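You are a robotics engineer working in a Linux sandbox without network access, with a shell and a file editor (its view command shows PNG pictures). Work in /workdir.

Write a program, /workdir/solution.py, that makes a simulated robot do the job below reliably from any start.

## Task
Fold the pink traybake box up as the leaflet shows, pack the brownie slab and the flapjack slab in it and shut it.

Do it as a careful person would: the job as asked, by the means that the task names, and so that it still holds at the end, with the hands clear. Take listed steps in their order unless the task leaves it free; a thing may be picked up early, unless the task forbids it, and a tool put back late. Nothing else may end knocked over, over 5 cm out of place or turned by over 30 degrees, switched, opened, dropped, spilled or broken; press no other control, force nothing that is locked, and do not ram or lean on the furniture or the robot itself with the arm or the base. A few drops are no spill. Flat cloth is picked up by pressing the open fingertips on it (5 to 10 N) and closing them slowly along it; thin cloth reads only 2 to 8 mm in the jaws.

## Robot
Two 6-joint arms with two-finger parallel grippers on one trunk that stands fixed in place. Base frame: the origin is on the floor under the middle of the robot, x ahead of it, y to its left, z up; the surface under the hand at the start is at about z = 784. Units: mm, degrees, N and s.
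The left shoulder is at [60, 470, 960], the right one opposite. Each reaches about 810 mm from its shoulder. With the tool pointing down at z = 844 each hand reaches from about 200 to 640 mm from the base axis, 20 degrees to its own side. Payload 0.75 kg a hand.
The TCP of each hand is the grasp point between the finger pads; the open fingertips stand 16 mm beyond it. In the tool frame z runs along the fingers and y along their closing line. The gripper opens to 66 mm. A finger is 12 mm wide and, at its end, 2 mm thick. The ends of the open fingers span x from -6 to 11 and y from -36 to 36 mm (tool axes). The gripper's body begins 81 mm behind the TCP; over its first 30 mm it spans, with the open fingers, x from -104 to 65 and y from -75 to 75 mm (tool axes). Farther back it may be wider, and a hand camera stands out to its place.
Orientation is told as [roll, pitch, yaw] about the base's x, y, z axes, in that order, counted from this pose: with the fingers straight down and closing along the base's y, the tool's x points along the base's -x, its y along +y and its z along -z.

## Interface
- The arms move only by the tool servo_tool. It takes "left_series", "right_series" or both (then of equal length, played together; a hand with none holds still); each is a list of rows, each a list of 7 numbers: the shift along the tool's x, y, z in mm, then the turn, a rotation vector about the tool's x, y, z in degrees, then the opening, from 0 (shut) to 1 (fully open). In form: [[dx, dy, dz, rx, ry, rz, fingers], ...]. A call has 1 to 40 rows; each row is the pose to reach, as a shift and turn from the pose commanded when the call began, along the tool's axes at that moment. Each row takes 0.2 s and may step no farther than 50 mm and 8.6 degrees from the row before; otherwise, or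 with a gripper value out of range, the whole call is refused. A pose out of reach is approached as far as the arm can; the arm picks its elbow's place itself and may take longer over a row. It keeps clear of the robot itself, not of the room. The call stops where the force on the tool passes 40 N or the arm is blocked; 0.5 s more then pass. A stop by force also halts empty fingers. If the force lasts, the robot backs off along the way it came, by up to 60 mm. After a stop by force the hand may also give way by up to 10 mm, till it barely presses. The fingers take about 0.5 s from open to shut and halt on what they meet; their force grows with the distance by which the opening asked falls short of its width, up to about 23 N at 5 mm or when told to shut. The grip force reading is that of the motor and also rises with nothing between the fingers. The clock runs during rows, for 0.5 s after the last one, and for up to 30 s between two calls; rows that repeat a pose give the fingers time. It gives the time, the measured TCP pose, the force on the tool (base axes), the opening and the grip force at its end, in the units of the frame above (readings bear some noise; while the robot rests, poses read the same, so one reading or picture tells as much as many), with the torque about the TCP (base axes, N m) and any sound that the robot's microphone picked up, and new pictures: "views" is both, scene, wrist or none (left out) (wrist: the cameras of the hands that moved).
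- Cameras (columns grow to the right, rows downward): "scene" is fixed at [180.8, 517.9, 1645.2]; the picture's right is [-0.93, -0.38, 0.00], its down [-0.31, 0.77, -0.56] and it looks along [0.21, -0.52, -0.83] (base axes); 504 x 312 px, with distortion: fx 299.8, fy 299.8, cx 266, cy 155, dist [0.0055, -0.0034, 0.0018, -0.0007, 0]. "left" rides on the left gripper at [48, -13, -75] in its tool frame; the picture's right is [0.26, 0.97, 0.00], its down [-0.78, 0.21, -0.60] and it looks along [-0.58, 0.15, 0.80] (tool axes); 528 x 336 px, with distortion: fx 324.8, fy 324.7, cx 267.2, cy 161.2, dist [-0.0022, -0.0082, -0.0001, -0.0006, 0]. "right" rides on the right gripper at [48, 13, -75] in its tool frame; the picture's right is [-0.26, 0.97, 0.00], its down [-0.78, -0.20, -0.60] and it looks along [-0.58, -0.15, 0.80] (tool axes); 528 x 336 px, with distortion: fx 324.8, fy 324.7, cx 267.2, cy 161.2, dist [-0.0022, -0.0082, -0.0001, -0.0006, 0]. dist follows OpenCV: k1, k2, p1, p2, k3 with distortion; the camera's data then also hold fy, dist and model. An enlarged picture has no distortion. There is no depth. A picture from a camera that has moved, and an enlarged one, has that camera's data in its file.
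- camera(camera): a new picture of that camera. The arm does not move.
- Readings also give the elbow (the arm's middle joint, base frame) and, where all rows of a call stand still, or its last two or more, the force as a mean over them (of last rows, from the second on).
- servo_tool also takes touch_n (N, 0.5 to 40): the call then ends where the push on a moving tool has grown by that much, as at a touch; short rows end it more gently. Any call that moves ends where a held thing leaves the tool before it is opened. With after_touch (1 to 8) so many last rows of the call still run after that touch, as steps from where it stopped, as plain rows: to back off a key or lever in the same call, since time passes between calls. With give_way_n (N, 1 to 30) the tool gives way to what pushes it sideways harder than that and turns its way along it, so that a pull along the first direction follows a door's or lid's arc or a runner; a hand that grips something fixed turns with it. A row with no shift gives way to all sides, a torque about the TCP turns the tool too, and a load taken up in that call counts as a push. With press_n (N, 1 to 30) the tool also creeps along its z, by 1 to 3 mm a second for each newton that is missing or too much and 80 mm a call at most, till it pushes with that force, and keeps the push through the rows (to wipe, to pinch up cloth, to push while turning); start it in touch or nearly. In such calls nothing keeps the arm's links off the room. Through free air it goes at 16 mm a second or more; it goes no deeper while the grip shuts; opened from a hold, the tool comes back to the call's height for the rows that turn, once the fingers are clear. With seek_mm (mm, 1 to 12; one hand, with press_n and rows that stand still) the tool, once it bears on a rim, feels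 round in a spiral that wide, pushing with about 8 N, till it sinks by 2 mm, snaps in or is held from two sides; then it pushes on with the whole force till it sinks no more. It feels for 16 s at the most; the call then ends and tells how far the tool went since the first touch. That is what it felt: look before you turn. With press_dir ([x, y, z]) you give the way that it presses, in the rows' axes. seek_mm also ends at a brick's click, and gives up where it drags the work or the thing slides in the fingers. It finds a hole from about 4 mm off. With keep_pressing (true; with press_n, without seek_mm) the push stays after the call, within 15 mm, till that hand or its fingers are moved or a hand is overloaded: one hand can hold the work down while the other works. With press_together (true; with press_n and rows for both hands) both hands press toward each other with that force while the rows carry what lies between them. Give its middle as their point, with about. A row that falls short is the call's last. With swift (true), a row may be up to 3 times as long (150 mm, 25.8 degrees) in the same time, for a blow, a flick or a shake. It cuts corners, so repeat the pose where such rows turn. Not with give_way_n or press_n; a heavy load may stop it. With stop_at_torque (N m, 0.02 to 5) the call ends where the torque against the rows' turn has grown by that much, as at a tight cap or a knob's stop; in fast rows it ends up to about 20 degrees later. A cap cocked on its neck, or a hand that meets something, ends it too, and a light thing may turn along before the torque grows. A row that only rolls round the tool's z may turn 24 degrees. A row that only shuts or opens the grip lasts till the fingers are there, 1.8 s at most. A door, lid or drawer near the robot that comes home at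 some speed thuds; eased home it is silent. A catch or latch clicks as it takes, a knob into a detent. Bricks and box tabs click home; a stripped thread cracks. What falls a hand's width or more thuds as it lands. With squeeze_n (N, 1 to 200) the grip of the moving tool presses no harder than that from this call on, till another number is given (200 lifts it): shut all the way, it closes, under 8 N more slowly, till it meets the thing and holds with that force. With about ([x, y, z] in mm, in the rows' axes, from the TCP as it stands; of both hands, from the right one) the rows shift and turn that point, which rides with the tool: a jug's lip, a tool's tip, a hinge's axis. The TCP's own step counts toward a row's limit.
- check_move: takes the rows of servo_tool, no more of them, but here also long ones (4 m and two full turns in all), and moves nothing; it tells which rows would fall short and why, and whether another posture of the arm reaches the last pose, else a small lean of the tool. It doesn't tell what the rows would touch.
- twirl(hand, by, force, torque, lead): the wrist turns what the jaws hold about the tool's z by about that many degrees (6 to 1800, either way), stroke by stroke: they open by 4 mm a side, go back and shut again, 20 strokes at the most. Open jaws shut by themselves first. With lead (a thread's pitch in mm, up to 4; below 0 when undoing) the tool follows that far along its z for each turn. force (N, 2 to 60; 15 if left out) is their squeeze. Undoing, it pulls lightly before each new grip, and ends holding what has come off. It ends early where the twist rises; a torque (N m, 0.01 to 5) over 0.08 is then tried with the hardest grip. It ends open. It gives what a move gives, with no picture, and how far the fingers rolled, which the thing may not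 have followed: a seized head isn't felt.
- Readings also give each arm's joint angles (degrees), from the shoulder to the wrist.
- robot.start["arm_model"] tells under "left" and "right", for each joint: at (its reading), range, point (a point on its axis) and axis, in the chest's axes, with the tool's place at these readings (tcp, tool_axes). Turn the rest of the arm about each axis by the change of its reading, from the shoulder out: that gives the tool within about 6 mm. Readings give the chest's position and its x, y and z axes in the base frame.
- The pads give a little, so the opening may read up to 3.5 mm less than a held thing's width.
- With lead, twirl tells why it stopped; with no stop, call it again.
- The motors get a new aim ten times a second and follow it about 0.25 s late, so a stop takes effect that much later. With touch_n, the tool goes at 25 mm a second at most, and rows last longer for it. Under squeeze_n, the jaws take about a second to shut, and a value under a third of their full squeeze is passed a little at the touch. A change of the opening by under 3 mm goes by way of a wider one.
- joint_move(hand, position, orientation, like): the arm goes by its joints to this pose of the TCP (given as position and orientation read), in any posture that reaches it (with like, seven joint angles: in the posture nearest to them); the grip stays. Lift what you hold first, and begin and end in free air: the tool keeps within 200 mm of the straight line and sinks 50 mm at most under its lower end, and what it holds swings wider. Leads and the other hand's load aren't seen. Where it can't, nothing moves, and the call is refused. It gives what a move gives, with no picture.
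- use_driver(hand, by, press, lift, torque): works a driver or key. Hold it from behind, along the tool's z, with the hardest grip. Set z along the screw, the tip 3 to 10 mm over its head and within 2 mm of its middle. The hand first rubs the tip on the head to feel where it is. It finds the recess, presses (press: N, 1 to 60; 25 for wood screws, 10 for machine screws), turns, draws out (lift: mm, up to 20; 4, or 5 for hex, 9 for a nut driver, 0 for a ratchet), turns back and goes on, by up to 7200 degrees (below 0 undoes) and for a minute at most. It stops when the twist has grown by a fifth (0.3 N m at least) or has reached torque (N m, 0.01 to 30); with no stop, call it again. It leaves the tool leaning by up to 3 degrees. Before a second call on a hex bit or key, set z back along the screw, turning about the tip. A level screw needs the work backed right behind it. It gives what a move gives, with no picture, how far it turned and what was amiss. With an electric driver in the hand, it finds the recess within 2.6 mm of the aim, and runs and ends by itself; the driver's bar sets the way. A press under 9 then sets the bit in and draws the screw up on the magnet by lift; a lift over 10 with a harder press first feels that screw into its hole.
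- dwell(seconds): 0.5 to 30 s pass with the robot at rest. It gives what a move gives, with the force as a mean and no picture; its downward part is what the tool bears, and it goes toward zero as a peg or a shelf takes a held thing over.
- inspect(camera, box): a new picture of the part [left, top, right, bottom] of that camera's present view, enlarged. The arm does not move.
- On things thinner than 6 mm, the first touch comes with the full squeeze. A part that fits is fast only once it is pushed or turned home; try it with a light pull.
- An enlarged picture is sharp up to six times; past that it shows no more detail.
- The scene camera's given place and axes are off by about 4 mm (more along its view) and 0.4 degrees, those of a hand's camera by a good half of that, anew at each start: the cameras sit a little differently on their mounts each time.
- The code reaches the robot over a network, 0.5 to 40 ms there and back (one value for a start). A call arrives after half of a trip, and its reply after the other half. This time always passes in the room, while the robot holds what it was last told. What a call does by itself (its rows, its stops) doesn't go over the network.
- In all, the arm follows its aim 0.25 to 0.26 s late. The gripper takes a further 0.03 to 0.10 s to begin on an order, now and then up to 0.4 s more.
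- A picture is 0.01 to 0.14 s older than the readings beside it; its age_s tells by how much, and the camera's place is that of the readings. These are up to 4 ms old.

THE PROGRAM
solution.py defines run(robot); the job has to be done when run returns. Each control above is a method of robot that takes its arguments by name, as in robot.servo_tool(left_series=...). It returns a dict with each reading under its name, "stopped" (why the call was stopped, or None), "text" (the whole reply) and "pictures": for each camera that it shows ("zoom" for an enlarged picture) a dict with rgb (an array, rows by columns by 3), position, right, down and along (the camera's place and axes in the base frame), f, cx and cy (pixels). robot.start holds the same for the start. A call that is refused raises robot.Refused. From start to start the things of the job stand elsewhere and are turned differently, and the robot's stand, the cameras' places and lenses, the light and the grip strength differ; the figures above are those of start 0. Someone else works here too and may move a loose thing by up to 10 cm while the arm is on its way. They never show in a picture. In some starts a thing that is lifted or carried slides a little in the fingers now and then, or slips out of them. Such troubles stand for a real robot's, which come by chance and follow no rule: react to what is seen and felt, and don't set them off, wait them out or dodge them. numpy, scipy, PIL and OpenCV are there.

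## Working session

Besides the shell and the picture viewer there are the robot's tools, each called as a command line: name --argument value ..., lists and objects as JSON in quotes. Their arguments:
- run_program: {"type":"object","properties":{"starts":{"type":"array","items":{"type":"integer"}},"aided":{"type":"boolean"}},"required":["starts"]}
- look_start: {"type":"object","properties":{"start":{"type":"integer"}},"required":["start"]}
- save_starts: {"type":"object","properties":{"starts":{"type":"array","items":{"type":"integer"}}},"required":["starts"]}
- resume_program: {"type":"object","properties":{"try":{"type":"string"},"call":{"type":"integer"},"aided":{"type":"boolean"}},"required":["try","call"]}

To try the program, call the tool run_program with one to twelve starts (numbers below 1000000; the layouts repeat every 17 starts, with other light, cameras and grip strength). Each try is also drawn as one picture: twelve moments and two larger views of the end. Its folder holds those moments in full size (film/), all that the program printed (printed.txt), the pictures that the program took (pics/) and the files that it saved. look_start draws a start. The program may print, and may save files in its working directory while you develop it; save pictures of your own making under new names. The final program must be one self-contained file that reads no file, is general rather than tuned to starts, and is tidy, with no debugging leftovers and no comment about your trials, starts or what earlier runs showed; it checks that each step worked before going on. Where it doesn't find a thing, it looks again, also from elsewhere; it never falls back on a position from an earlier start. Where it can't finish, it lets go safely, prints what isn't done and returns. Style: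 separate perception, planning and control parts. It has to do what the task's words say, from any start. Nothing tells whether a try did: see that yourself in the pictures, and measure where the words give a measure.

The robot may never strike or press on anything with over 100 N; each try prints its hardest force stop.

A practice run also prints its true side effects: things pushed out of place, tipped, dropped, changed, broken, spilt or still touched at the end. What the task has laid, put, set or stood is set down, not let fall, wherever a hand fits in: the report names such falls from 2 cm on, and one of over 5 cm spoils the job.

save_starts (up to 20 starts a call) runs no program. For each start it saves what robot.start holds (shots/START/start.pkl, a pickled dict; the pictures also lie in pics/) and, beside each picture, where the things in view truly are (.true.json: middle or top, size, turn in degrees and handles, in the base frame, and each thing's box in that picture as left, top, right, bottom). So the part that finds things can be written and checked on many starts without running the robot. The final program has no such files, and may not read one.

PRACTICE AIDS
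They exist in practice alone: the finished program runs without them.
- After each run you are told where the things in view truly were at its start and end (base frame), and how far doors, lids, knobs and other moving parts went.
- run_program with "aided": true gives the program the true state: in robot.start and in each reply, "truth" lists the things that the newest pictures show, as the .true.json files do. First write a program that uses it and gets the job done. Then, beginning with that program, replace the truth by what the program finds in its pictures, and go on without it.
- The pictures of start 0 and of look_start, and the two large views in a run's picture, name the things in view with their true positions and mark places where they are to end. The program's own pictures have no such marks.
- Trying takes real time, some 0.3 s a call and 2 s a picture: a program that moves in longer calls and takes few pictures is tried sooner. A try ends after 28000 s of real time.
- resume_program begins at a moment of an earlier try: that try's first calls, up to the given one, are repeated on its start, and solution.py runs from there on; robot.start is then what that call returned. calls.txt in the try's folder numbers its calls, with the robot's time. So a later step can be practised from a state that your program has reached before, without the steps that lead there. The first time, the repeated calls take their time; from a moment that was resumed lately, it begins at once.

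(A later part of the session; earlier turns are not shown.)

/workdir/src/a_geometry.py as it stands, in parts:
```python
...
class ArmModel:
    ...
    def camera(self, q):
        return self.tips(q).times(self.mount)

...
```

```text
truly, at the end (base frame, mm): pink traybake box middle [403.0, -38.0, 785.0], turned 0.0 degrees; brownie slab middle [373.0, -36.0, 796.0], turned -91.0 degrees; pink traybake box inside top [403.0, -37.0, 787.0], turned 0.0 degrees; flapjack slab middle [432.0, -35.0, 796.0], turned -90.0 degrees; pink traybake box lid flap middle [401.0, 262.0, 808.0], turned to 25.3 degrees (shut 90.0, open 0.0); pink traybake box left lid wing middle [327.0, 170.0, 813.0], turned to 96.1 degrees (shut 90.0, open 0.0); pink traybake box lid middle [402.0, 169.0, 791.0], turned to 3.3 degrees (shut 90.0, open 0.0); pink traybake box right lid wing middle [476.0, 171.0, 813.0], turned to 95.7 degrees (shut 90.0, open 0.0); bundled apron middle [418.0, 752.0, 844.0], turned -82.0 degrees; pink traybake box wall top middle [403.0, -112.0, 844.0], turned to 92.1 degrees (shut 90.0, open 0.0); pink traybake box left front ear middle [351.0, -112.0, 815.0], turned to 89.6 degrees (shut 90.0, open 0.0); pink traybake box front wall middle [403.0, -115.0, 815.0], turned to 89.5 degrees (shut 90.0, open 0.0); bundled apron middle [420.0, 765.0, 806.0], turned -90.0 degrees; pink traybake box back wall middle [402.0, 68.0, 785.0], turned to 0.6 degrees (shut 90.0, open 0.0); pink traybake box left back ear middle [350.0, 37.0, 815.0], turned to 85.6 degrees (shut 90.0, open 0.0); pink traybake box left side middle [321.0, -39.0, 815.0], turned to 89.6 degrees (shut 90.0, open 0.0)
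truly, parts that move: pink traybake box left side turns from 90 (shut) to 0 (open) degrees: -0 at the start, -0 to 148 on the way, 89.6 at the end; pink traybake box front wall turns from 90 (shut) to 0 (open) degrees: -0 at the start, -0.3 to 90.4 on the way, 89.5 at the end; pink traybake box left front ear turns from 90 (shut) to 0 (open) degrees: -0 at the start, -32.4 to 143.4 on the way, 89.6 at the end; pink traybake box back wall turns from 90 (shut) to 0 (open) degrees: -0 at the start, -0.3 to 90.4 on the way, 0.6 at the end; pink traybake box wall top turns from 90 (shut) to 0 (open) degrees: -0 at the start, -0 to 97 on the way, 92.1 at the end; pink traybake box left back ear turns from 90 (shut) to 0 (open) degrees: 0 at the start, -32.3 to 144.7 on the way, 85.6 at the end; pink traybake box right side turns from 90 (shut) to 0 (open) degrees: -0 at the start, -0 to 146.3 on the way, 89.4 at the end; pink traybake box inner wall turns from 90 (shut) to 0 (open) degrees: -0 at the start, -0 to 104.5 on the way, 87.2 at the end
Trouble while trying to pack the brownie: the brownie isn't where it was
Not done (couldn't fold the flap): the lid isn't shut.

start 160: the program ran to its end; ended at 1168 s after 573 calls; force stops 0; side effects: none; picture: runs/076_start160/film.png
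truly, at the start (base frame, mm): pink traybake box middle [369.0, 90.0, 785.0], turned -27.0 degrees; brownie slab middle [280.0, -239.0, 793.0], turned -98.0 degrees; pink traybake box inside top [369.0, 91.0, 787.0], turned -27.0 degrees; flapjack slab middle [533.0, -222.0, 793.0], turned -16.0 degrees; pink traybake box front wall middle [321.0, -5.0, 785.0], turned to -0.0 degrees (shut 90.0, open 0.0); pink traybake box wall top middle [306.0, -34.0, 785.0], turned to -0.0 degrees (shut 90.0, open 0.0); pink traybake box left side middle [269.0, 140.0, 785.0], turned to -0.0 degrees (shut 90.0, open 0.0); pink traybake box left front ear middle [223.0, 48.0, 785.0], turned to -0.0 degrees (shut 90.0, open 0.0); pink traybake box right side middle [468.0, 40.0, 785.0], turned to -0.0 degrees (shut 90.0, open 0.0); pink traybake box inner wall middle [291.0, -63.0, 785.0], turned to -0.0 degrees (shut 90.0, open 0.0); pink traybake box right front ear middle [421.0, -52.0, 785.0], turned to -0.0 degrees (shut 90.0, open 0.0); pink traybake box back wall middle [417.0, 185.0, 785.0], turned to -0.0 degrees (shut 90.0, open 0.0); pink traybake box left back ear middle [316.0, 231.0, 785.0], turned to 0.0 degrees (shut 90.0, open 0.0); pink traybake box right back ear middle [514.0, 131.0, 785.0], turned to 0.0 degrees (shut 90.0, open 0.0); pink traybake box lid middle [462.0, 275.0, 785.0], turned to 0.0 degrees (shut 90.0, open 0.0); pink traybake box left lid wing middle [375.0, 323.0, 785.0], turned to 0.0 degrees (shut 90.0, open 0.0)
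truly, at the end (base frame, mm): pink traybake box middle [395.0, -42.0, 785.0], turned -1.0 degrees; brownie slab middle [358.0, -36.0, 796.0], turned -92.0 degrees; flapjack slab middle [422.0, -41.0, 796.0], turned 89.0 degrees; bundled apron middle [368.0, 702.0, 844.0], turned -82.0 degrees; bundled apron middle [370.0, 715.0, 806.0], turned -90.0 degrees; pink traybake box wall top middle [394.0, -115.0, 844.0], turned to 90.9 degrees (shut 90.0, open 0.0); pink traybake box front wall middle [394.0, -119.0, 815.0], turned to 89.5 degrees (shut 90.0, open 0.0); pink traybake box inner wall middle [394.0, -111.0, 815.0], turned to 88.4 degrees (shut 90.0, open 0.0); pink traybake box lid flap middle [394.0, -107.0, 814.0], turned to 85.9 degrees (shut 90.0, open 0.0); pink traybake box lid middle [395.0, -35.0, 842.0], turned to 94.0 degrees (shut 90.0, open 0.0); pink traybake box left back ear middle [344.0, 33.0, 815.0], turned to 89.5 degrees (shut 90.0, open 0.0); pink traybake box left side middle [313.0, -40.0, 815.0], turned to 89.6 degrees (shut 90.0, open 0.0); pink traybake box back wall middle [396.0, 36.0, 815.0], turned to 88.0 degrees (shut 90.0, open 0.0); pink traybake box left lid wing middle [319.0, -36.0, 819.0], turned to 93.0 degrees (shut 90.0, open 0.0)
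truly, parts that move: pink traybake box front wall turns from 90 (shut) to 0 (open) degrees: -0 at the start, -0.2 to 90.4 on the way, 89.5 at the end; pink traybake box wall top turns from 90 (shut) to 0 (open) degrees: -0 at the start, -0 to 96.6 on the way, 90.9 at the end; pink traybake box left side turns from 90 (shut) to 0 (open) degrees: -0 at the start, -0 to 147 on the way, 89.6 at the end; pink traybake box left front ear turns from 90 (shut) to 0 (open) degrees: -0 at the start, -27.9 to 143.4 on the way, 89.6 at the end; pink traybake box right side turns from 90 (shut) to 0 (open) degrees: -0 at the start, -0 to 146.7 on the way, 89.6 at the end; pink traybake box inner wall turns from 90 (shut) to 0 (open) degrees: -0 at the start, -0 to 104.7 on the way, 88.4 at the end; pink traybake box right front ear turns from 90 (shut) to 0 (open) degrees: -0 at the start, -27.9 to 151.5 on the way, 89.6 at the end; pink traybake box back wall turns from 90 (shut) to 0 (open) degrees: -0 at the start, -0.4 to 90.4 on the way, 88 at the end
The box is folded, packed and shut.

start 161: the program ran to its end; ended at 1213 s after 598 calls; force stops 0; side effects: none; picture: runs/076_start161/film.png
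truly, at the start (base frame, mm): pink traybake box middle [370.0, 143.0, 785.0], turned -6.0 degrees; brownie slab middle [328.0, -135.0, 793.0], turned 177.0 degrees; pink traybake box inside top [370.0, 145.0, 787.0], turned -6.0 degrees; flapjack slab middle [547.0, -148.0, 793.0], turned 0.0 degrees; pink traybake box left side middle [259.0, 155.0, 785.0], turned to -0.0 degrees (shut 90.0, open 0.0); pink traybake box left back ear middle [270.0, 257.0, 785.0], turned to 0.0 degrees (shut 90.0, open 0.0); pink traybake box back wall middle [381.0, 249.0, 785.0], turned to -0.0 degrees (shut 90.0, open 0.0); pink traybake box left front ear middle [248.0, 53.0, 785.0], turned to -0.0 degrees (shut 90.0, open 0.0); pink traybake box front wall middle [358.0, 38.0, 785.0], turned to -0.0 degrees (shut 90.0, open 0.0); pink traybake box right side middle [480.0, 132.0, 785.0], turned to -0.0 degrees (shut 90.0, open 0.0); pink traybake box wall top middle [355.0, 5.0, 785.0], turned to -0.0 degrees (shut 90.0, open 0.0); pink traybake box right back ear middle [491.0, 234.0, 785.0], turned to 0.0 degrees (shut 90.0, open 0.0); pink traybake box lid middle [392.0, 350.0, 785.0], turned to 0.0 degrees (shut 90.0, open 0.0); pink traybake box inner wall middle [351.0, -27.0, 785.0], turned to 0.0 degrees (shut 90.0, open 0.0); pink traybake box left lid wing middle [293.0, 364.0, 785.0], turned to 0.0 degrees (shut 90.0, open 0.0); pink traybake box right front ear middle [469.0, 30.0, 785.0], turned to -0.0 degrees (shut 90.0, open 0.0)
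truly, at the end (base frame, mm): pink traybake box middle [401.0, -43.0, 785.0], turned -1.0 degrees; brownie slab middle [366.0, -39.0, 796.0], turned 89.0 degrees; pink traybake box inside top [401.0, -41.0, 787.0], turned -1.0 degrees; pink traybake box wall top middle [400.0, -117.0, 844.0], turned to 89.9 degrees (shut 90.0, open 0.0); pink traybake box left front ear middle [348.0, -116.0, 815.0], turned to 89.6 degrees (shut 90.0, open 0.0); pink traybake box front wall middle [400.0, -120.0, 815.0], turned to 89.5 degrees (shut 90.0, open 0.0); pink traybake box inner wall middle [401.0, -113.0, 815.0], turned to 89.4 degrees (shut 90.0, open 0.0); pink traybake box lid flap middle [401.0, -108.0, 814.0], turned to 85.7 degrees (shut 90.0, open 0.0); bundled apron middle [418.0, 802.0, 844.0], turned -82.0 degrees; pink traybake box lid middle [401.0, -36.0, 841.0], turned to 94.2 degrees (shut 90.0, open 0.0); bundled apron middle [420.0, 815.0, 806.0], turned -90.0 degrees; pink traybake box left side middle [320.0, -42.0, 815.0], turned to 89.6 degrees (shut 90.0, open 0.0); pink traybake box left lid wing middle [326.0, -38.0, 819.0], turned to 93.7 degrees (shut 90.0, open 0.0); pink traybake box left back ear middle [350.0, 31.0, 815.0], turned to 89.5 degrees (shut 90.0, open 0.0); pink traybake box back wall middle [402.0, 34.0, 815.0], turned to 88.0 degrees (shut 90.0, open 0.0)
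truly, parts that move: pink traybake box left side turns from 90 (shut) to 0 (open) degrees: -0 at the start, -0 to 146.5 on the way, 89.6 at the end; pink traybake box left back ear turns from 90 (shut) to 0 (open) degrees: 0 at the start, -27.9 to 145.1 on the way, 89.5 at the end; pink traybake box back wall turns from 90 (shut) to 0 (open) degrees: -0 at the start, -0.5 to 90.4 on the way, 88 at the end; pink traybake box left front ear turns from 90 (shut) to 0 (open) degrees: -0 at the start, -27.9 to 144.2 on the way, 89.6 at the end; pink traybake box front wall turns from 90 (shut) to 0 (open) degrees: -0 at the start, -0.2 to 90.4 on the way, 89.5 at the end; pink traybake box right side turns from 90 (shut) to 0 (open) degrees: -0 at the start, -0 to 146.4 on the way, 89.6 at the end; pink traybake box wall top turns from 90 (shut) to 0 (open) degrees: -0 at the start, -0 to 97.1 on the way, 89.9 at the end; pink traybake box right back ear turns from 90 (shut) to 0 (open) degrees: 0 at the start, -27.9 to 144.7 on the way, 89.5 at the end
Trouble while carrying the flapjack: stopped in row 10 (right hand): the held thing left the tool; the commanded pose is now the measured one
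Trouble while trying to pack the flapjack: the flapjack isn't in the jaws
The box is folded, packed and shut.

start 162: the program ran to its end; ended at 1197 s after 582 calls; force stops 0; side effects: none; picture: runs/076_start162/film.png
truly, at the start (base frame, mm): pink traybake box middle [421.0, 159.0, 785.0], turned -17.0 degrees; brownie slab middle [416.0, -131.0, 793.0], turned 153.0 degrees; pink traybake box inside top [421.0, 161.0, 787.0], turned -17.0 degrees; flapjack slab middle [616.0, -102.0, 793.0], turned -138.0 degrees; pink traybake box left side middle [315.0, 192.0, 785.0], turned to -0.0 degrees (shut 90.0, open 0.0); pink traybake box left back ear middle [345.0, 290.0, 785.0], turned to 0.0 degrees (shut 90.0, open 0.0); pink traybake box back wall middle [452.0, 261.0, 785.0], turned to -0.0 degrees (shut 90.0, open 0.0); pink traybake box left front ear middle [285.0, 93.0, 785.0], turned to -0.0 degrees (shut 90.0, open 0.0); pink traybake box front wall middle [390.0, 58.0, 785.0], turned to -0.0 degrees (shut 90.0, open 0.0); pink traybake box wall top middle [380.0, 26.0, 785.0], turned to -0.0 degrees (shut 90.0, open 0.0); pink traybake box right side middle [527.0, 127.0, 785.0], turned to -0.0 degrees (shut 90.0, open 0.0); pink traybake box right back ear middle [557.0, 225.0, 785.0], turned to 0.0 degrees (shut 90.0, open 0.0); pink traybake box inner wall middle [371.0, -5.0, 785.0], turned to -0.0 degrees (shut 90.0, open 0.0); pink traybake box lid middle [481.0, 358.0, 785.0], turned to 0.0 degrees (shut 90.0, open 0.0); pink traybake box left lid wing middle [387.0, 390.0, 785.0], turned to 0.0 degrees (shut 90.0, open 0.0); pink traybake box right front ear middle [497.0, 29.0, 785.0], turned to -0.0 degrees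 (shut 90.0, open 0.0)
truly, at the end (base frame, mm): brownie slab middle [368.0, -32.0, 796.0], turned 84.0 degrees; pink traybake box wall top middle [404.0, -110.0, 844.0], turned to 90.4 degrees (shut 90.0, open 0.0); pink traybake box front wall middle [404.0, -113.0, 815.0], turned to 89.5 degrees (shut 90.0, open 0.0); pink traybake box inner wall middle [404.0, -106.0, 815.0], turned to 88.9 degrees (shut 90.0, open 0.0); pink traybake box lid flap middle [404.0, -102.0, 813.0], turned to 85.4 degrees (shut 90.0, open 0.0); bundled apron middle [418.0, 802.0, 844.0], turned -82.0 degrees; bundled apron middle [420.0, 815.0, 806.0], turned -90.0 degrees; pink traybake box lid middle [406.0, -30.0, 841.0], turned to 94.4 degrees (shut 90.0, open 0.0); pink traybake box left back ear middle [355.0, 38.0, 815.0], turned to 89.5 degrees (shut 90.0, open 0.0); pink traybake box back wall middle [407.0, 41.0, 815.0], turned to 88.0 degrees (shut 90.0, open 0.0); pink traybake box left side middle [324.0, -35.0, 815.0], turned to 89.7 degrees (shut 90.0, open 0.0); pink traybake box left lid wing middle [330.0, -30.0, 818.0], turned to 94.4 degrees (shut 90.0, open 0.0)
truly, parts that move: pink traybake box left side turns from 90 (shut) to 0 (open) degrees: -0 at the start, -0 to 146.6 on the way, 89.7 at the end; pink traybake box left back ear turns from 90 (shut) to 0 (open) degrees: 0 at the start, -27.9 to 145.7 on the way, 89.5 at the end; pink traybake box back wall turns from 90 (shut) to 0 (open) degrees: -0 at the start, -0.4 to 90.4 on the way, 88 at the end; pink traybake box left front ear turns from 90 (shut) to 0 (open) degrees: -0 at the start, -27.9 to 144.3 on the way, 89.6 at the end; pink traybake box front wall turns from 90 (shut) to 0 (open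) degrees: -0 at the start, -1.1 to 90.4 on the way, 89.5 at the end; pink traybake box wall top turns from 90 (shut) to 0 (open) degrees: -0 at the start, -0 to 97.8 on the way, 90.4 at the end; pink traybake box right side turns from 90 (shut) to 0 (open) degrees: -0 at the start, -0 to 155.3 on the way, 89.7 at the end; pink traybake box right back ear turns from 90 (shut) to 0 (open) degrees: 0 at the start, -59.8 to 154.3 on the way, 89.5 at the end
The box is folded, packed and shut.

start 163: the program ran to its end; ended at 1201 s after 599 calls; force stops 0; side effects: none; picture: runs/076_start163/film.png
truly, at the start (base frame, mm): pink traybake box middle [381.0, -2.0, 785.0], turned 2.0 degrees; brownie slab middle [262.0, -198.0, 793.0], turned 76.0 degrees; pink traybake box inside top [381.0, -1.0, 787.0], turned 2.0 degrees; flapjack slab middle [554.0, -205.0, 793.0], turned -17.0 degrees; pink traybake box back wall middle [377.0, 104.0, 785.0], turned to -0.0 degrees (shut 90.0, open 0.0); pink traybake box left back ear middle [266.0, 96.0, 785.0], turned to 0.0 degrees (shut 90.0, open 0.0); pink traybake box left side middle [270.0, -7.0, 785.0], turned to 0.0 degrees (shut 90.0, open 0.0); pink traybake box lid middle [373.0, 205.0, 785.0], turned to 0.0 degrees (shut 90.0, open 0.0); pink traybake box left lid wing middle [274.0, 204.0, 785.0], turned to 0.0 degrees (shut 90.0, open 0.0); pink traybake box right back ear middle [488.0, 104.0, 785.0], turned to 0.0 degrees (shut 90.0, open 0.0); pink traybake box right side middle [492.0, 2.0, 785.0], turned to -0.0 degrees (shut 90.0, open 0.0); pink traybake box front wall middle [385.0, -109.0, 785.0], turned to 0.0 degrees (shut 90.0, open 0.0); pink traybake box left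 front ear middle [274.0, -109.0, 785.0], turned to -0.0 degrees (shut 90.0, open 0.0); pink traybake box right lid wing middle [472.0, 212.0, 785.0], turned to 0.0 degrees (shut 90.0, open 0.0); pink traybake box wall top middle [386.0, -141.0, 785.0], turned to -0.0 degrees (shut 90.0, open 0.0); pink traybake box inner wall middle [388.0, -174.0, 785.0], turned to 0.0 degrees (shut 90.0, open 0.0)
truly, at the end (base frame, mm): pink traybake box middle [400.0, -30.0, 785.0], turned 1.0 degrees; brownie slab middle [371.0, -28.0, 796.0], turned -89.0 degrees; pink traybake box inside top [400.0, -28.0, 787.0], turned 1.0 degrees; flapjack slab middle [428.0, -30.0, 796.0], turned 91.0 degrees; bundled apron middle [368.0, 702.0, 844.0], turned -82.0 degrees; bundled apron middle [370.0, 715.0, 806.0], turned -90.0 degrees; pink traybake box wall top middle [401.0, -104.0, 844.0], turned to 90.9 degrees (shut 90.0, open 0.0); pink traybake box left front ear middle [349.0, -104.0, 815.0], turned to 89.6 degrees (shut 90.0, open 0.0); pink traybake box front wall middle [401.0, -107.0, 815.0], turned to 89.5 degrees (shut 90.0, open 0.0); pink traybake box inner wall middle [401.0, -100.0, 815.0], turned to 88.5 degrees (shut 90.0, open 0.0); pink traybake box lid flap middle [401.0, -95.0, 813.0], turned to 85.4 degrees (shut 90.0, open 0.0); pink traybake box left back ear middle [347.0, 43.0, 815.0], turned to 89.5 degrees (shut 90.0, open 0.0); pink traybake box back wall middle [399.0, 47.0, 815.0], turned to 88.0 degrees (shut 90.0, open 0.0); pink traybake box lid middle [400.0, -23.0, 841.0], turned to 94.5 degrees (shut 90.0, open 0.0); pink traybake box left side middle [318.0, -31.0, 815.0], turned to 89.7 degrees (shut 90.0, open 0.0)
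truly, parts that move: pink traybake box back wall turns from 90 (shut) to 0 (open) degrees: -0 at the start, -0.4 to 90.4 on the way, 88 at the end; pink traybake box left back ear turns from 90 (shut) to 0 (open) degrees: 0 at the start, -27.9 to 146 on the way, 89.5 at the end; pink traybake box left side turns from 90 (shut) to 0 (open) degrees: 0 at the start, 0 to 146.9 on the way, 89.7 at the end; pink traybake box lid turns from 90 (shut) to 0 (open) degrees: 0 at the start, -0.1 to 94.5 on the way, 94.5 at the end; pink traybake box left lid wing turns from 90 (shut) to 0 (open) degrees: 0 at the start, 0 to 157.4 on the way, 93.8 at the end; pink traybake box right back ear turns from 90 (shut) to 0 (open) degrees: 0 at the start, -27.9 to 145.4 on the way, 89.5 at the end; pink traybake box right side turns from 90 (shut) to 0 (open) degrees: -0 at the start, -0 to 146.8 on the way, 89.7 at the end; pink traybake box front wall turns from 90 (shut) to 0 (open) degrees: 0 at the start, -0.4 to 90.4 on the way, 89.5 at the end
The box is folded, packed and shut.

start 164: the program ran to its end; ended at 1240 s after 625 calls; force stops 1, the hardest at 43 N; side effects: none; picture: runs/076_start164/film.png
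truly, at the start (base frame, mm): pink traybake box middle [455.0, 19.0, 785.0], turned -4.0 degrees; brownie slab middle [311.0, -239.0, 793.0], turned 87.0 degrees; pink traybake box inside top [455.0, 21.0, 787.0], turned -4.0 degrees; flapjack slab middle [487.0, -266.0, 793.0], turned -16.0 degrees; pink traybake box inner wall middle [442.0, -152.0, 785.0], turned to 0.0 degrees (shut 90.0, open 0.0); pink traybake box wall top middle [444.0, -120.0, 785.0], turned to -0.0 degrees (shut 90.0, open 0.0); pink traybake box left side middle [344.0, 28.0, 785.0], turned to -0.0 degrees (shut 90.0, open 0.0); pink traybake box left back ear middle [352.0, 130.0, 785.0], turned to 0.0 degrees (shut 90.0, open 0.0); pink traybake box front wall middle [447.0, -87.0, 785.0], turned to -0.0 degrees (shut 90.0, open 0.0); pink traybake box left front ear middle [336.0, -75.0, 785.0], turned to -0.0 degrees (shut 90.0, open 0.0); pink traybake box right front ear middle [558.0, -92.0, 785.0], turned to -0.0 degrees (shut 90.0, open 0.0); pink traybake box left lid wing middle [372.0, 237.0, 785.0], turned to 0.0 degrees (shut 90.0, open 0.0); pink traybake box back wall middle [463.0, 125.0, 785.0], turned to -0.0 degrees (shut 90.0, open 0.0); pink traybake box lid middle [471.0, 226.0, 785.0], turned to 0.0 degrees (shut 90.0, open 0.0); pink traybake box right side middle [566.0, 10.0, 785.0], turned to -0.0 degrees (shut 90.0, open 0.0); pink traybake box right back ear middle [574.0, 113.0, 785.0], turned to 0.0 degrees (shut 90.0, open 0.0)
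truly, at the end (base frame, mm): pink traybake box middle [406.0, -42.0, 785.0], turned -1.0 degrees; pink traybake box wall top middle [405.0, -115.0, 844.0], turned to 91.2 degrees (shut 90.0, open 0.0); pink traybake box front wall middle [405.0, -119.0, 815.0], turned to 89.5 degrees (shut 90.0, open 0.0); pink traybake box inner wall middle [405.0, -111.0, 815.0], turned to 88.1 degrees (shut 90.0, open 0.0); pink traybake box lid flap middle [405.0, -107.0, 813.0], turned to 85.4 degrees (shut 90.0, open 0.0); pink traybake box lid middle [406.0, -35.0, 841.0], turned to 94.5 degrees (shut 90.0, open 0.0); pink traybake box left side middle [324.0, -41.0, 815.0], turned to 89.7 degrees (shut 90.0, open 0.0); pink traybake box left lid wing middle [331.0, -36.0, 818.0], turned to 95.7 degrees (shut 90.0, open 0.0); pink traybake box left back ear middle [354.0, 32.0, 815.0], turned to 89.5 degrees (shut 90.0, open 0.0); pink traybake box back wall middle [407.0, 36.0, 815.0], turned to 88.0 degrees (shut 90.0, open 0.0)
truly, parts that move: pink traybake box inner wall turns from 90 (shut) to 0 (open) degrees: 0 at the start, 0 to 107.4 on the way, 88.1 at the end; pink traybake box wall top turns from 90 (shut) to 0 (open) degrees: -0 at the start, -0 to 94.4 on the way, 91.2 at the end; pink traybake box left side turns from 90 (shut) to 0 (open) degrees: -0 at the start, -0 to 147.4 on the way, 89.7 at the end; pink traybake box left back ear turns from 90 (shut) to 0 (open) degrees: 0 at the start, -29.7 to 146.1 on the way, 89.5 at the end; pink traybake box front wall turns from 90 (shut) to 0 (open) degrees: -0 at the start, -0.2 to 90.4 on the way, 89.5 at the end; pink traybake box left front ear turns from 90 (shut) to 0 (open) degrees: -0 at the start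, -29.7 to 143.6 on the way, 89.6 at the end; pink traybake box right front ear turns from 90 (shut) to 0 (open) degrees: -0 at the start, -24.5 to 148.8 on the way, 89.6 at the end; pink traybake box left lid wing turns from 90 (shut) to 0 (open) degrees: 0 at the start, 0 to 160.6 on the way, 95.7 at the end
Trouble while trying to lift the near wing off the table: stopped in row 2 (left hand): the force on the tool passed its limit at 43 N (the readings are from after the stop); the commanded pose is now the measured one
The box is folded, packed and shut.

start 165: the program ran to its end; ended at 1204 s after 595 calls; force stops 0; side effects: none; picture: runs/076_start165/film.png
truly, at the start (base frame, mm): pink traybake box middle [472.0, 204.0, 785.0], turned 31.0 degrees; brownie slab middle [359.0, -60.0, 793.0], turned 11.0 degrees; pink traybake box inside top [471.0, 206.0, 787.0], turned 31.0 degrees; flapjack slab middle [492.0, -80.0, 793.0], turned 17.0 degrees; pink traybake box left back ear middle [324.0, 234.0, 785.0], turned to 0.0 degrees (shut 90.0, open 0.0); pink traybake box left side middle [377.0, 147.0, 785.0], turned to -0.0 degrees (shut 90.0, open 0.0); pink traybake box left front ear middle [431.0, 59.0, 785.0], turned to -0.0 degrees (shut 90.0, open 0.0); pink traybake box back wall middle [417.0, 295.0, 785.0], turned to -0.0 degrees (shut 90.0, open 0.0); pink traybake box left lid wing middle [278.0, 333.0, 785.0], turned to 0.0 degrees (shut 90.0, open 0.0); pink traybake box lid middle [365.0, 381.0, 785.0], turned to 0.0 degrees (shut 90.0, open 0.0); pink traybake box right back ear middle [514.0, 350.0, 785.0], turned to 0.0 degrees (shut 90.0, open 0.0); pink traybake box front wall middle [528.0, 114.0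, 785.0], turned to -0.0 degrees (shut 90.0, open 0.0); pink traybake box right side middle [567.0, 262.0, 785.0], turned to -0.0 degrees (shut 90.0, open 0.0); pink traybake box inner wall middle [562.0, 58.0, 785.0], turned to -0.0 degrees (shut 90.0, open 0.0); pink traybake box wall top middle [545.0, 86.0, 785.0], turned to -0.0 degrees (shut 90.0, open 0.0); pink traybake box right lid wing middle [448.0, 436.0, 785.0], turned to 0.0 degrees (shut 90.0, open 0.0)
truly, at the end (base frame, mm): pink traybake box wall top middle [410.0, -113.0, 844.0], turned to 89.0 degrees (shut 90.0, open 0.0); pink traybake box front wall middle [410.0, -116.0, 815.0], turned to 89.5 degrees (shut 90.0, open 0.0); pink traybake box inner wall middle [410.0, -109.0, 815.0], turned to 90.3 degrees (shut 90.0, open 0.0); pink traybake box lid flap middle [410.0, -104.0, 815.0], turned to 86.1 degrees (shut 90.0, open 0.0); pink traybake box lid middle [409.0, -32.0, 842.0], turned to 93.7 degrees (shut 90.0, open 0.0); pink traybake box left side middle [328.0, -40.0, 815.0], turned to 89.5 degrees (shut 90.0, open 0.0); pink traybake box left lid wing middle [334.0, -36.0, 819.0], turned to 93.9 degrees (shut 90.0, open 0.0); pink traybake box left back ear middle [356.0, 34.0, 815.0], turned to 89.5 degrees (shut 90.0, open 0.0)
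truly, parts that move: pink traybake box left back ear turns from 90 (shut) to 0 (open) degrees: 0 at the start, -29.8 to 146.1 on the way, 89.5 at the end; pink traybake box left side turns from 90 (shut) to 0 (open) degrees: -0 at the start, -0 to 147.4 on the way, 89.5 at the end; pink traybake box left front ear turns from 90 (shut) to 0 (open) degrees: -0 at the start, -29.8 to 145.9 on the way, 89.6 at the end; pink traybake box back wall turns from 90 (shut) to 0 (open) degrees: -0 at the start, -0.9 to 90.4 on the way, 88 at the end; pink traybake box left lid wing turns from 90 (shut) to 0 (open) degrees: 0 at the start, 0 to 158.1 on the way, 93.9 at the end; pink traybake box lid turns from 90 (shut) to 0 (open) degrees: 0 at the start, -0.1 to 93.7 on the way, 93.7 at the end; pink traybake box right back ear turns from 90 (shut) to 0 (open) degrees: 0 at the start, -27.9 to 146.4 on the way, 89.5 at the end; pink traybake box front wall turns from 90 (shut) to 0 (open) degrees: -0 at the start, -0.2 to 90.4 on the way, 89.5 at the end
The box is folded, packed and shut.
```

```bash
cd /workdir; ls runs/076_start159 runs/076_start159/pics | head -20; ls runs/076_start159/pics | tail -70 | grep png | tr '\n' ' '; tail -130 runs/076_start159/calls.txt | cut -c1-100 | awk '{printf "%s | ", $0} END {print ""}' | cut -c1-5000
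```

```text
runs/076_start159:
calls.txt
film
film.png
pics
printed.txt
solution.py

runs/076_start159/pics:
000_left.json
000_left.png
000_right.json
000_right.png
000_scene.json
000_scene.png
003_zoom.json
003_zoom.png
011_left.json
011_left.png
015_left.json
562_left.png 563_zoom.png 573_right.png 574_left.png 575_right.png 576_zoom.png 577_zoom.png 582_right.png 585_right.png 589_left.png 590_zoom.png 599_right.png 600_left.png 601_right.png 602_zoom.png 606_left.png 607_right.png 608_zoom.png 612_left.png 613_zoom.png 618_left.png 619_right.png 620_zoom.png 623_left.png 624_zoom.png 635_left.png 636_zoom.png 644_left.png 645_zoom.png 656_left.png 657_zoom.png 665_left.png 666_zoom.png 675_left.png 676_zoom.png 497 959.7 s inspect | 498 965.5 s inspect | 499 968.7 s servo_tool | 500 972.7 s servo_tool | 501 972.7 s camera | 502 974.6 s servo_tool | 503 974.6 s camera | 504 976.2 s servo_tool | 505 979.9 s servo_tool | 506 981.0 s dwell | 507 981.1 s camera | 508 981.1 s inspect | 509 984.1 s servo_tool | 510 986.2 s servo_tool | 511 989.3 s servo_tool | 512 990.4 s servo_tool | 513 991.9 s servo_tool | 514 992.8 s servo_tool | 515 993.5 s servo_tool | 516 995.4 s servo_tool | 517 996.5 s servo_tool | 518 996.5 s camera | 519 996.6 s camera | 520 996.7 s camera | 521 996.7 s inspect | 522 997.2 s inspect | 523 998.5 s servo_tool | 524 1001.0 s servo_tool | 525 1003.5 s servo_tool | 526 1005.4 s servo_tool | 527 1005.4 s camera | 528 1007.4 s servo_tool | 529 1007.4 s camera | 530 1009.0 s servo_tool | 531 1011.9 s servo_tool | 532 1013.0 s dwell | 533 1013.0 s camera | 534 1013.0 s inspect | 535 1016.5 s servo_tool | 536 1020.2 s servo_tool | 537 1021.3 s servo_tool | 538 1022.9 s servo_tool | 539 1023.8 s servo_tool | 540 1024.5 s servo_tool | 541 1026.5 s servo_tool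 | 542 1028.2 s servo_tool | 543 1028.2 s camera | 544 1028.3 s camera | 545 1028.4 s camera | 546 1028.4 s inspect | 547 1031.2 s servo_tool | 548 1033.3 s servo_tool | 549 1034.6 s servo_tool | 550 1034.6 s camera | 551 1034.6 s camera | 552 1034.7 s inspect | 553 1036.6 s servo_tool | 554 1038.4 s servo_tool | 555 1041.7 s servo_tool | 556 1041.8 s camera | 557 1041.8 s inspect | 558 1043.0 s servo_tool | 559 1043.7 s servo_tool | 560 1046.3 s servo_tool | 561 1048.8 s servo_tool | 562 1048.8 s camera | 563 1048.9 s camera | 564 1048.9 s inspect | 565 1053.3 s servo_tool | 566 1058.3 s servo_tool | 567 1058.3 s camera | 568 1058.3 s inspect | 569 1060.8 s servo_tool | 570 1062.7 s servo_tool | 571 1063.8 s servo_tool | 572 1065.3 s servo_tool | 573 1068.7 s servo_tool | 574 1072.3 s servo_tool | 575 1082.8 s dwell | 576 1085.5 s servo_tool | 577 1087.2 s servo_tool | 578 1087.2 s camera | 579 1087.3 s inspect | 580 1092.5 s servo_tool | 581 1094.0 s servo_tool | 582 1097.3 s servo_tool | 583 1100.9 s servo_tool | 584 1111.4 s dwell | 585 1114.1 s servo_tool | 586 1115.8 s servo_tool | 587 1115.8 s camera | 588 1115.9 s inspect | 589 1120.0 s servo_tool | 590 1122.3 s servo_tool | 591 1123.4 s servo_tool | 592 1124.9 s servo_tool | 593 1128.2 s servo_tool | 594 1130.8 s servo_tool | 595 1139.3 s dwell | 596 1141.8 s servo_tool | 597 1143.5 s servo_tool | 598 1143.5 s camera | 599 1143.6 s inspect | 600 1146.1 s servo_tool | 601 1147.7 s servo_tool | 602 1151.2 s servo_tool | 603 1153.7 s servo_tool | 604 1166.2 s dwell | 605 1168.7 s servo_tool | 606 1170.4 s servo_tool | 607 1170.5 s camera | 608 1170.5 s inspect | 609 1173.0 s servo_tool | 610 1174.6 s servo_tool | 611 1177.9 s servo_tool | 612 1180.4 s servo_tool | 613 1196.9 s dwell | 614 1199.5 s servo_tool | 615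 1201.2 s servo_tool | 616 1201.2 s camera | 617 1201.2 s inspect | 618 1203.1 s servo_tool | 619 1203.8 s servo_tool | 620 1205.3 s servo_tool | 621 1207.2 s servo_tool | 622 1208.1 s servo_tool | 623 1208.8 s servo_tool | 624 1210.7 s servo_tool | 625 1212.5 s servo_tool | 626 1217.0 s servo_tool | 
```

View /workdir/runs/076_start159/film.png

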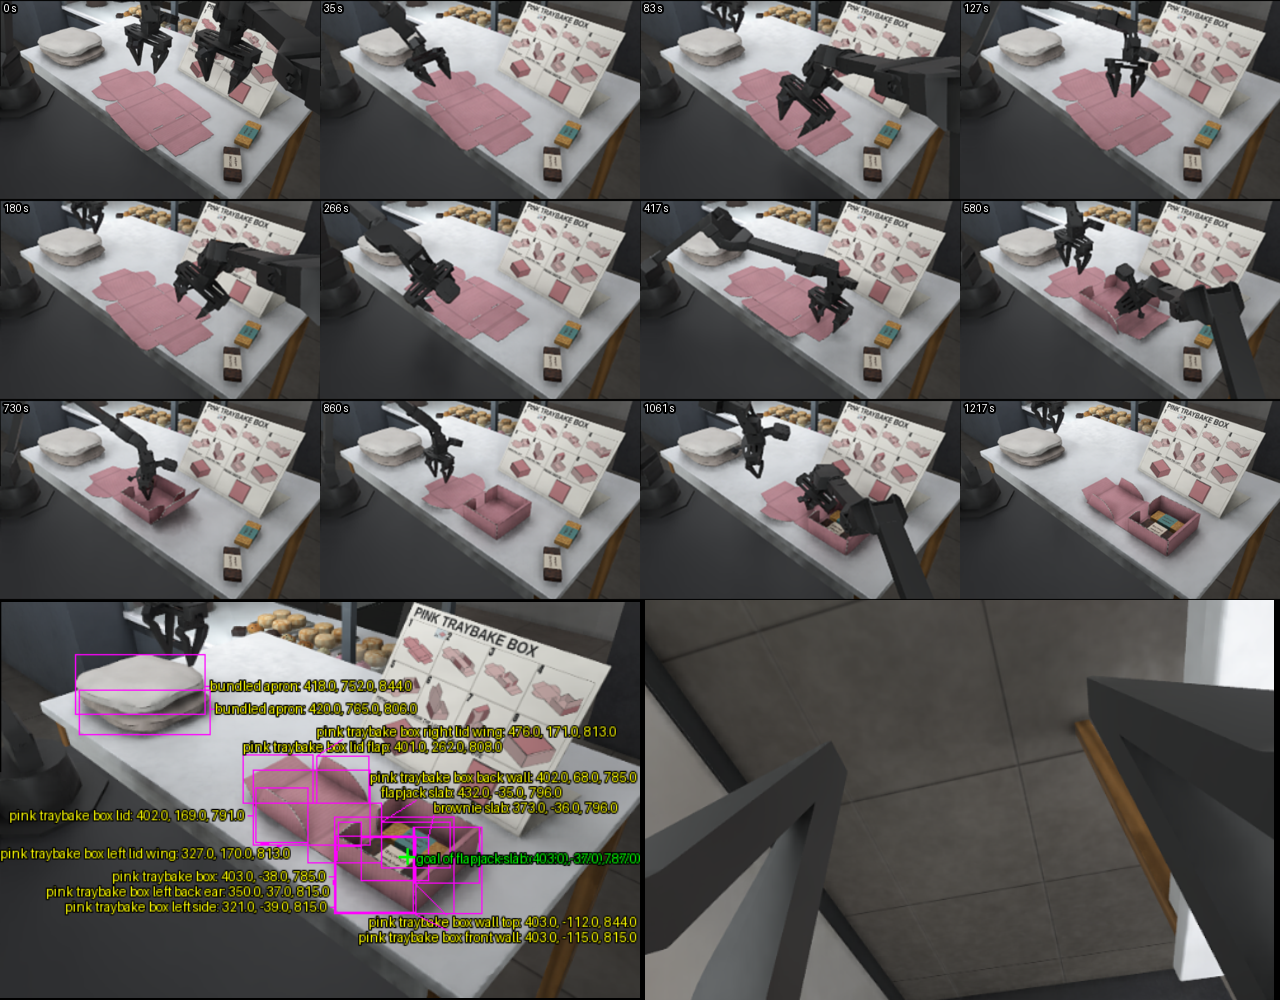

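```bash
cd /workdir; cat mont.py; python3 - <<'E'
import cv2,numpy as np
d='runs/076_start159/pics/'
ns=['644_left','645_zoom','656_left','657_zoom','665_left','666_zoom']
ims=[cv2.resize(cv2.imread(d+n+'.png'),(528,336)) for n in ns]
for i,n in zip(ims,ns): cv2.putText(i,n,(3,14),0,.5,(0,255,255))
cv2.imwrite('pics/m.png',np.vstack([np.hstack(ims[i:i+2]) for i in (0,2,4)]))
E
```

```text
import sys,cv2,numpy as np,glob,os
def mont(files,out,cols=3,rot=False,scale=1.0):
    ims=[]
    for f in files:
        im=cv2.imread(f)
        if rot: im=im[::-1,::-1].copy()
        if scale!=1: im=cv2.resize(im,None,fx=scale,fy=scale,interpolation=cv2.INTER_AREA if scale<1 else cv2.INTER_CUBIC)
        cv2.putText(im,os.path.basename(f)[:-4],(3,14),0,0.5,(0,255,255),1)
        ims.append(im)
    H=max(i.shape[0] for i in ims);W=max(i.shape[1] for i in ims)
    rows=(len(ims)+cols-1)//cols
    o=np.zeros((H*rows,W*cols,3),np.uint8)
    for k,i in enumerate(ims): o[k//cols*H:k//cols*H+i.shape[0],k%cols*W:k%cols*W+i.shape[1]]=i
    cv2.imwrite(out,o)
if __name__=='__main__':
    a=sys.argv[1:]
    rot='-r' in a; a=[x for x in a if x!='-r']
    cols=3;scale=1.0
    for x in list(a):
        if x.startswith('-c'): cols=int(x[2:]); a.remove(x)
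        if x.startswith('-s'): scale=float(x[2:]); a.remove(x)
    mont(a,'/workdir/pics/m.png',cols,rot,scale)
```

View /workdir/pics/m.png

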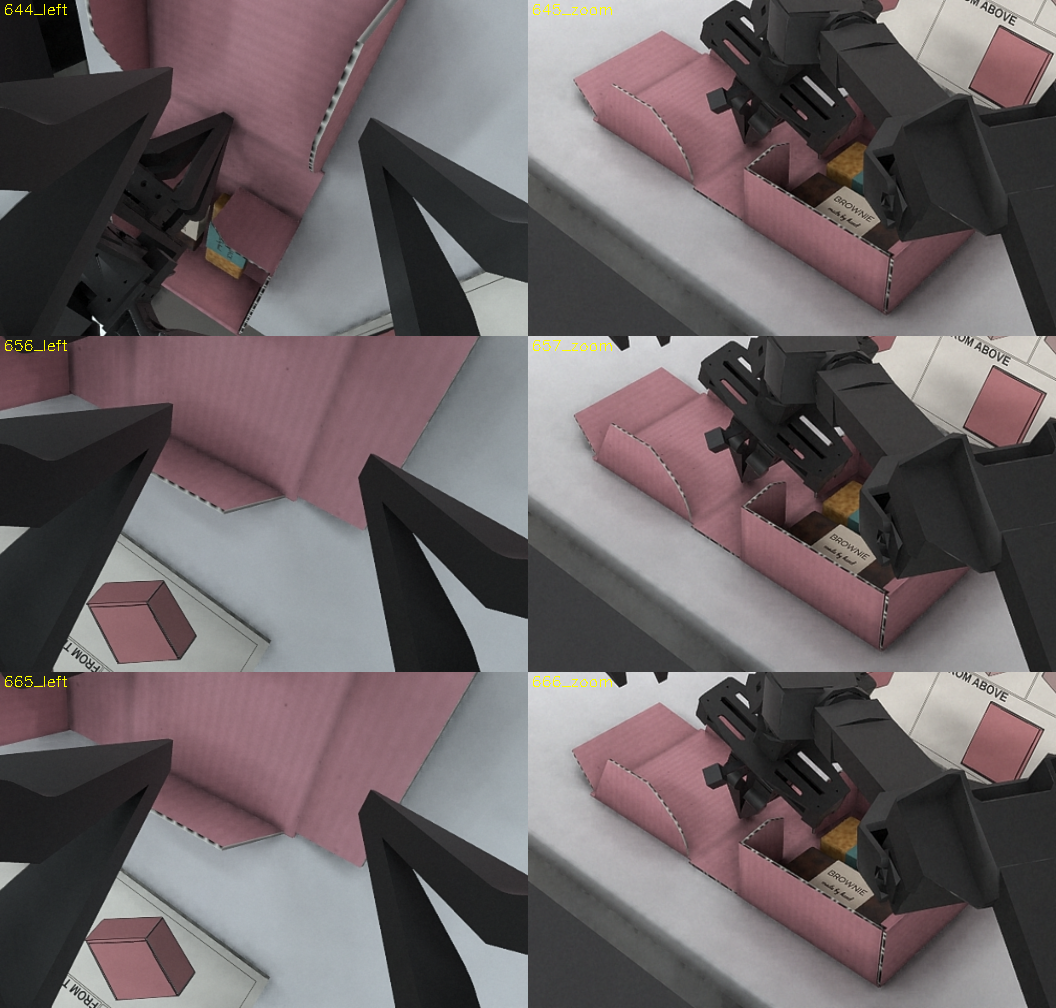

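```bash
cd /workdir; cat > solution.py <<'E'
def run(robot):
    s=robot.start
    print({k:s[k] for k in s if k.endswith('position') or k.endswith('_force')})
    r=robot.inspect(camera="scene",box=[170,110,380,240])
    for t in r['truth']: print(t['name'],t.get('centre'),t.get('now'))
    robot.camera(camera='left'); robot.camera(camera='right')
E
```

```text
(no output)
```

resume_program --try "076_start159" --call 594 --aided true

```text
start 159: the program ran to its end; ended at 1131 s after 3 calls; force stops 0; side effects: bake box lid is still touched; bake box flap is still touched; picture: runs/077_start159/film.png
truly, at the start (base frame, mm): pink traybake box middle [369.0, 133.0, 785.0], turned -10.0 degrees; brownie slab middle [342.0, -185.0, 793.0], turned 34.0 degrees; pink traybake box inside top [370.0, 134.0, 787.0], turned -10.0 degrees; flapjack slab middle [477.0, -157.0, 793.0], turned -172.0 degrees; pink traybake box left side middle [260.0, 152.0, 785.0], turned to -0.0 degrees (shut 90.0, open 0.0); pink traybake box front wall middle [351.0, 28.0, 785.0], turned to -0.0 degrees (shut 90.0, open 0.0); pink traybake box left front ear middle [242.0, 51.0, 785.0], turned to -0.0 degrees (shut 90.0, open 0.0); pink traybake box back wall middle [388.0, 237.0, 785.0], turned to -0.0 degrees (shut 90.0, open 0.0); pink traybake box wall top middle [345.0, -4.0, 785.0], turned to -0.0 degrees (shut 90.0, open 0.0); pink traybake box left back ear middle [278.0, 253.0, 785.0], turned to 0.0 degrees (shut 90.0, open 0.0); pink traybake box right side middle [479.0, 113.0, 785.0], turned to -0.0 degrees (shut 90.0, open 0.0); pink traybake box inner wall middle [339.0, -36.0, 785.0], turned to -0.0 degrees (shut 90.0, open 0.0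); pink traybake box right front ear middle [461.0, 12.0, 785.0], turned to -0.0 degrees (shut 90.0, open 0.0); pink traybake box right back ear middle [497.0, 214.0, 785.0], turned to 0.0 degrees (shut 90.0, open 0.0); pink traybake box lid middle [406.0, 337.0, 785.0], turned to 0.0 degrees (shut 90.0, open 0.0); pink traybake box left lid wing middle [308.0, 357.0, 785.0], turned to 0.0 degrees (shut 90.0, open 0.0)
truly, at the end (base frame, mm): pink traybake box middle [403.0, -36.0, 785.0], turned 0.0 degrees; brownie slab middle [374.0, -33.0, 796.0], turned -91.0 degrees; pink traybake box inside top [403.0, -34.0, 787.0], turned 0.0 degrees; flapjack slab middle [432.0, -33.0, 796.0], turned -90.0 degrees; pink traybake box lid flap middle [402.0, 251.0, 845.0], turned to 41.6 degrees (shut 90.0, open 0.0); pink traybake box back wall middle [403.0, 71.0, 785.0], turned to -0.2 degrees (shut 90.0, open 0.0); pink traybake box lid middle [402.0, 169.0, 805.0], turned to 16.1 degrees (shut 90.0, open 0.0); pink traybake box left back ear middle [350.0, 40.0, 815.0], turned to 85.7 degrees (shut 90.0, open 0.0); pink traybake box right back ear middle [455.0, 39.0, 815.0], turned to 86.4 degrees (shut 90.0, open 0.0); pink traybake box right lid wing middle [477.0, 166.0, 827.0], turned to 95.9 degrees (shut 90.0, open 0.0); pink traybake box left lid wing middle [328.0, 166.0, 827.0], turned to 96.2 degrees (shut 90.0, open 0.0); pink traybake box right side middle [485.0, -35.0, 815.0], turned to 89.5 degrees (shut 90.0, open 0.0); pink traybake box left side middle [321.0, -36.0, 815.0], turned to 89.7 degrees (shut 90.0, open 0.0); pink traybake box front wall middle [403.0, -113.0, 815.0], turned to 89.5 degrees (shut 90.0, open 0.0); pink traybake box wall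 top middle [403.0, -109.0, 844.0], turned to 92.1 degrees (shut 90.0, open 0.0); pink traybake box left front ear middle [351.0, -109.0, 815.0], turned to 89.6 degrees (shut 90.0, open 0.0)
truly, parts that move: pink traybake box left side turns from 90 (shut) to 0 (open) degrees: -0 at the start, -0 to 148 on the way, 89.7 at the end; pink traybake box front wall turns from 90 (shut) to 0 (open) degrees: -0 at the start, -0.3 to 90.4 on the way, 89.5 at the end; pink traybake box left front ear turns from 90 (shut) to 0 (open) degrees: -0 at the start, -32.4 to 143.4 on the way, 89.6 at the end; pink traybake box back wall turns from 90 (shut) to 0 (open) degrees: -0 at the start, -0.3 to 90.4 on the way, -0.2 at the end; pink traybake box wall top turns from 90 (shut) to 0 (open) degrees: -0 at the start, -0 to 97 on the way, 92.1 at the end; pink traybake box left back ear turns from 90 (shut) to 0 (open) degrees: 0 at the start, -32.3 to 144.7 on the way, 85.7 at the end; pink traybake box right side turns from 90 (shut) to 0 (open) degrees: -0 at the start, -0 to 146.3 on the way, 89.5 at the end; pink traybake box inner wall turns from 90 (shut) to 0 (open) degrees: -0 at the start, -0 to 104.5 on the way, 87.2 at the end
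{'left_position': [404.9, 214.4, 848.0], 'left_force': [0.1, 4.9, -0.1], 'left_finger_force': 2.4, 'right_position': [405.7, 98.7, 799.2], 'right_force': [-2.8, -5.0, 21.5], 'right_finger_force': 25.5, 'chest position': [-0.4, -0.2, 959.9]}
pink traybake box [403.0, -36.0, 785.0] None
brownie slab [374.0, -33.0, 796.0] None
pink traybake box inside None None
flapjack slab [432.0, -33.0, 796.0] None
pink traybake box lid flap [402.0, 251.0, 845.0] 41.6
pink traybake box back wall [403.0, 71.0, 785.0] -0.2
pink traybake box lid [402.0, 169.0, 805.0] 16.1
pink traybake box left back ear [350.0, 40.0, 815.0] 85.7
pink traybake box right back ear [455.0, 39.0, 815.0] 86.4
pink traybake box right lid wing [477.0, 166.0, 827.0] 95.9
pink traybake box left lid wing [328.0, 166.0, 827.0] 96.2
pink traybake box right side [485.0, -35.0, 815.0] 89.5
pink traybake box left side [321.0, -36.0, 815.0] 89.7
pink traybake box inner wall [403.0, -105.0, 815.0] 87.2
pink traybake box front wall [403.0, -113.0, 815.0] 89.5
pink traybake box wall top [403.0, -109.0, 844.0] 92.1
```

```bash
cd /workdir; cat src/*.py > solution.py; ls runs/077_start159/pics; python3 mont.py $(ls runs/077_start159/pics/*.png | tail -3) -c2; grep -n "PANELS = " -B32 -A40 src/a_geometry.py | head -120
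```

```text
654_zoom.json
654_zoom.png
655_left.json
655_left.png
656_right.json
656_right.png
112-
113-
114-def _panels():
115-    """The blank's panels as they lie flat, each after the panel that it hangs on."""
116-    def across(*half):
117-        return np.array(list(half) + [(-x, y) for x, y in half[::-1]], float)
118-
119-    def strip(parent, y, *half):
120-        return Panel(parent, vec(0, y, CARD / 2), np.sign(y) * EY, across(*half))
121-
122-    panels = {
123-        "base": Panel(None, None, None, across((81.5, -76.5), (81.5, 76.5))),
124-        "front wall": strip("base", -76.5, (83.1, -76.5), (83.1, -135.6)),
125-        "wall top": strip("front wall", -135.6, (78.7, -135.6), (78.7, -142.5)),
126-        "inner wall": strip("wall top", -142.5, (78.7, -142.5), (75.6, -198.1), (62, -198.1), (60, -201.1),
127-                            (29, -201.1), (27, -198.1)),
128-        "back wall": strip("base", 76.5, (81.4, 76.5), (81.4, 135.6)),
129-        "lid": strip("back wall", 135.6, (77.7, 135.6), (77.7, 278.7)),
130-        "flap": strip("lid", 278.7, (72.2, 278.7), (60.5, 328.3)),
131-    }
132-    ear = np.array([(84.5, 73.2), (138.8, 73.2), (138.8, 112.3), (129, 132.3), (84.5, 132.3)])
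133-    wall = np.array([(81.5, -73.4), (140.7, -73.4), (140.7, 73.4), (81.5, 73.4)])
134-    wing = np.array([(77.7, 141.9), (91.5, 146.7), (104.7, 157.6), (117.3, 174.7), (128.3, 197.8),
135-                     (128.3, 251), (77.7, 270.7)])
136-    for side, sx in SIDES.items():
137-        panels[f"{side} side"] = Panel("base", vec(81.5 * sx, 0, CARD / 2), sx * EX, wall * (sx, 1))
138-        panels[f"{side} wing"] = Panel("lid", vec(77 * sx, 0, CARD / 2), sx * EX, wing * (sx, 1))
139-        for end, sy in (("front", -1), ("back", 1)):
140-            panels[f"{side} {end} ear"] = Panel(f"{side} side", vec(0, 73.2 * sy, CARD / 2), sy * EY, ear * (sx, sy))
141-    return panels
142-
143-
144:PANELS = _panels()
145-CREASES = list(PANELS)[1:]
146-FRONT = ("front wall", "wall top", "inner wall")
147-BACK = ("back wall", "lid", "flap")
148-LOCKED = dict.fromkeys([*FRONT, *(f"{side} {part}" for side in SIDES for part in ("side", "front ear"))], 90.0)
149-SPRUNG_OPEN = dict(zip(FRONT, (52, 45, 60)))  # where the rolled front comes to rest if its tabs haven't caught
150-Box = namedtuple("Box", "frame angles")
151-
152-
153-def hangs_on(name, crease):
154-    return name is not None and (name == crease or hangs_on(PANELS[name].parent, crease))
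155-
156-
157-def slope(name, angles):
158-    """By how much a panel is turned by its own crease and the parallel ones that it hangs on."""
159-    return sum(angle for crease, angle in angles.items() if hangs_on(name, crease))
160-
161-
162-def panel_frames(angles):
163-    """For each panel, the frame that takes its points from the flat blank to the folded box."""
164-    frames = {"base": Frame(np.zeros(3), np.eye(3))}
165-    for name, panel in PANELS.items():
166-        if panel.parent:
167-            R = turn(np.cross(panel.outward, EZ) * angles.get(name, 0.0))
168-            frames[name] = frames[panel.parent].times(Frame(panel.hinge - R @ panel.hinge, R))
169-    return frames
170-
171-
172-def lifted(points, z):
173-    return np.column_stack([points, np.full(len(points), z)])
174-
175-
176-def rim_points(outline, step):
177-    """Points about `step` apart round a polygon."""
178-    return np.vstack([np.linspace(a, b, int(np.linalg.norm(b - a) / step) + 1, endpoint=False)
179-                      for a, b in zip(outline, np.roll(outline, -1, 0))])
180-
181-
182-def box_corners(angles):
183-    return np.vstack([frame.out(lifted(PANELS[name].outline, 0)) for name, frame in panel_frames(angles).items()])
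184-
```

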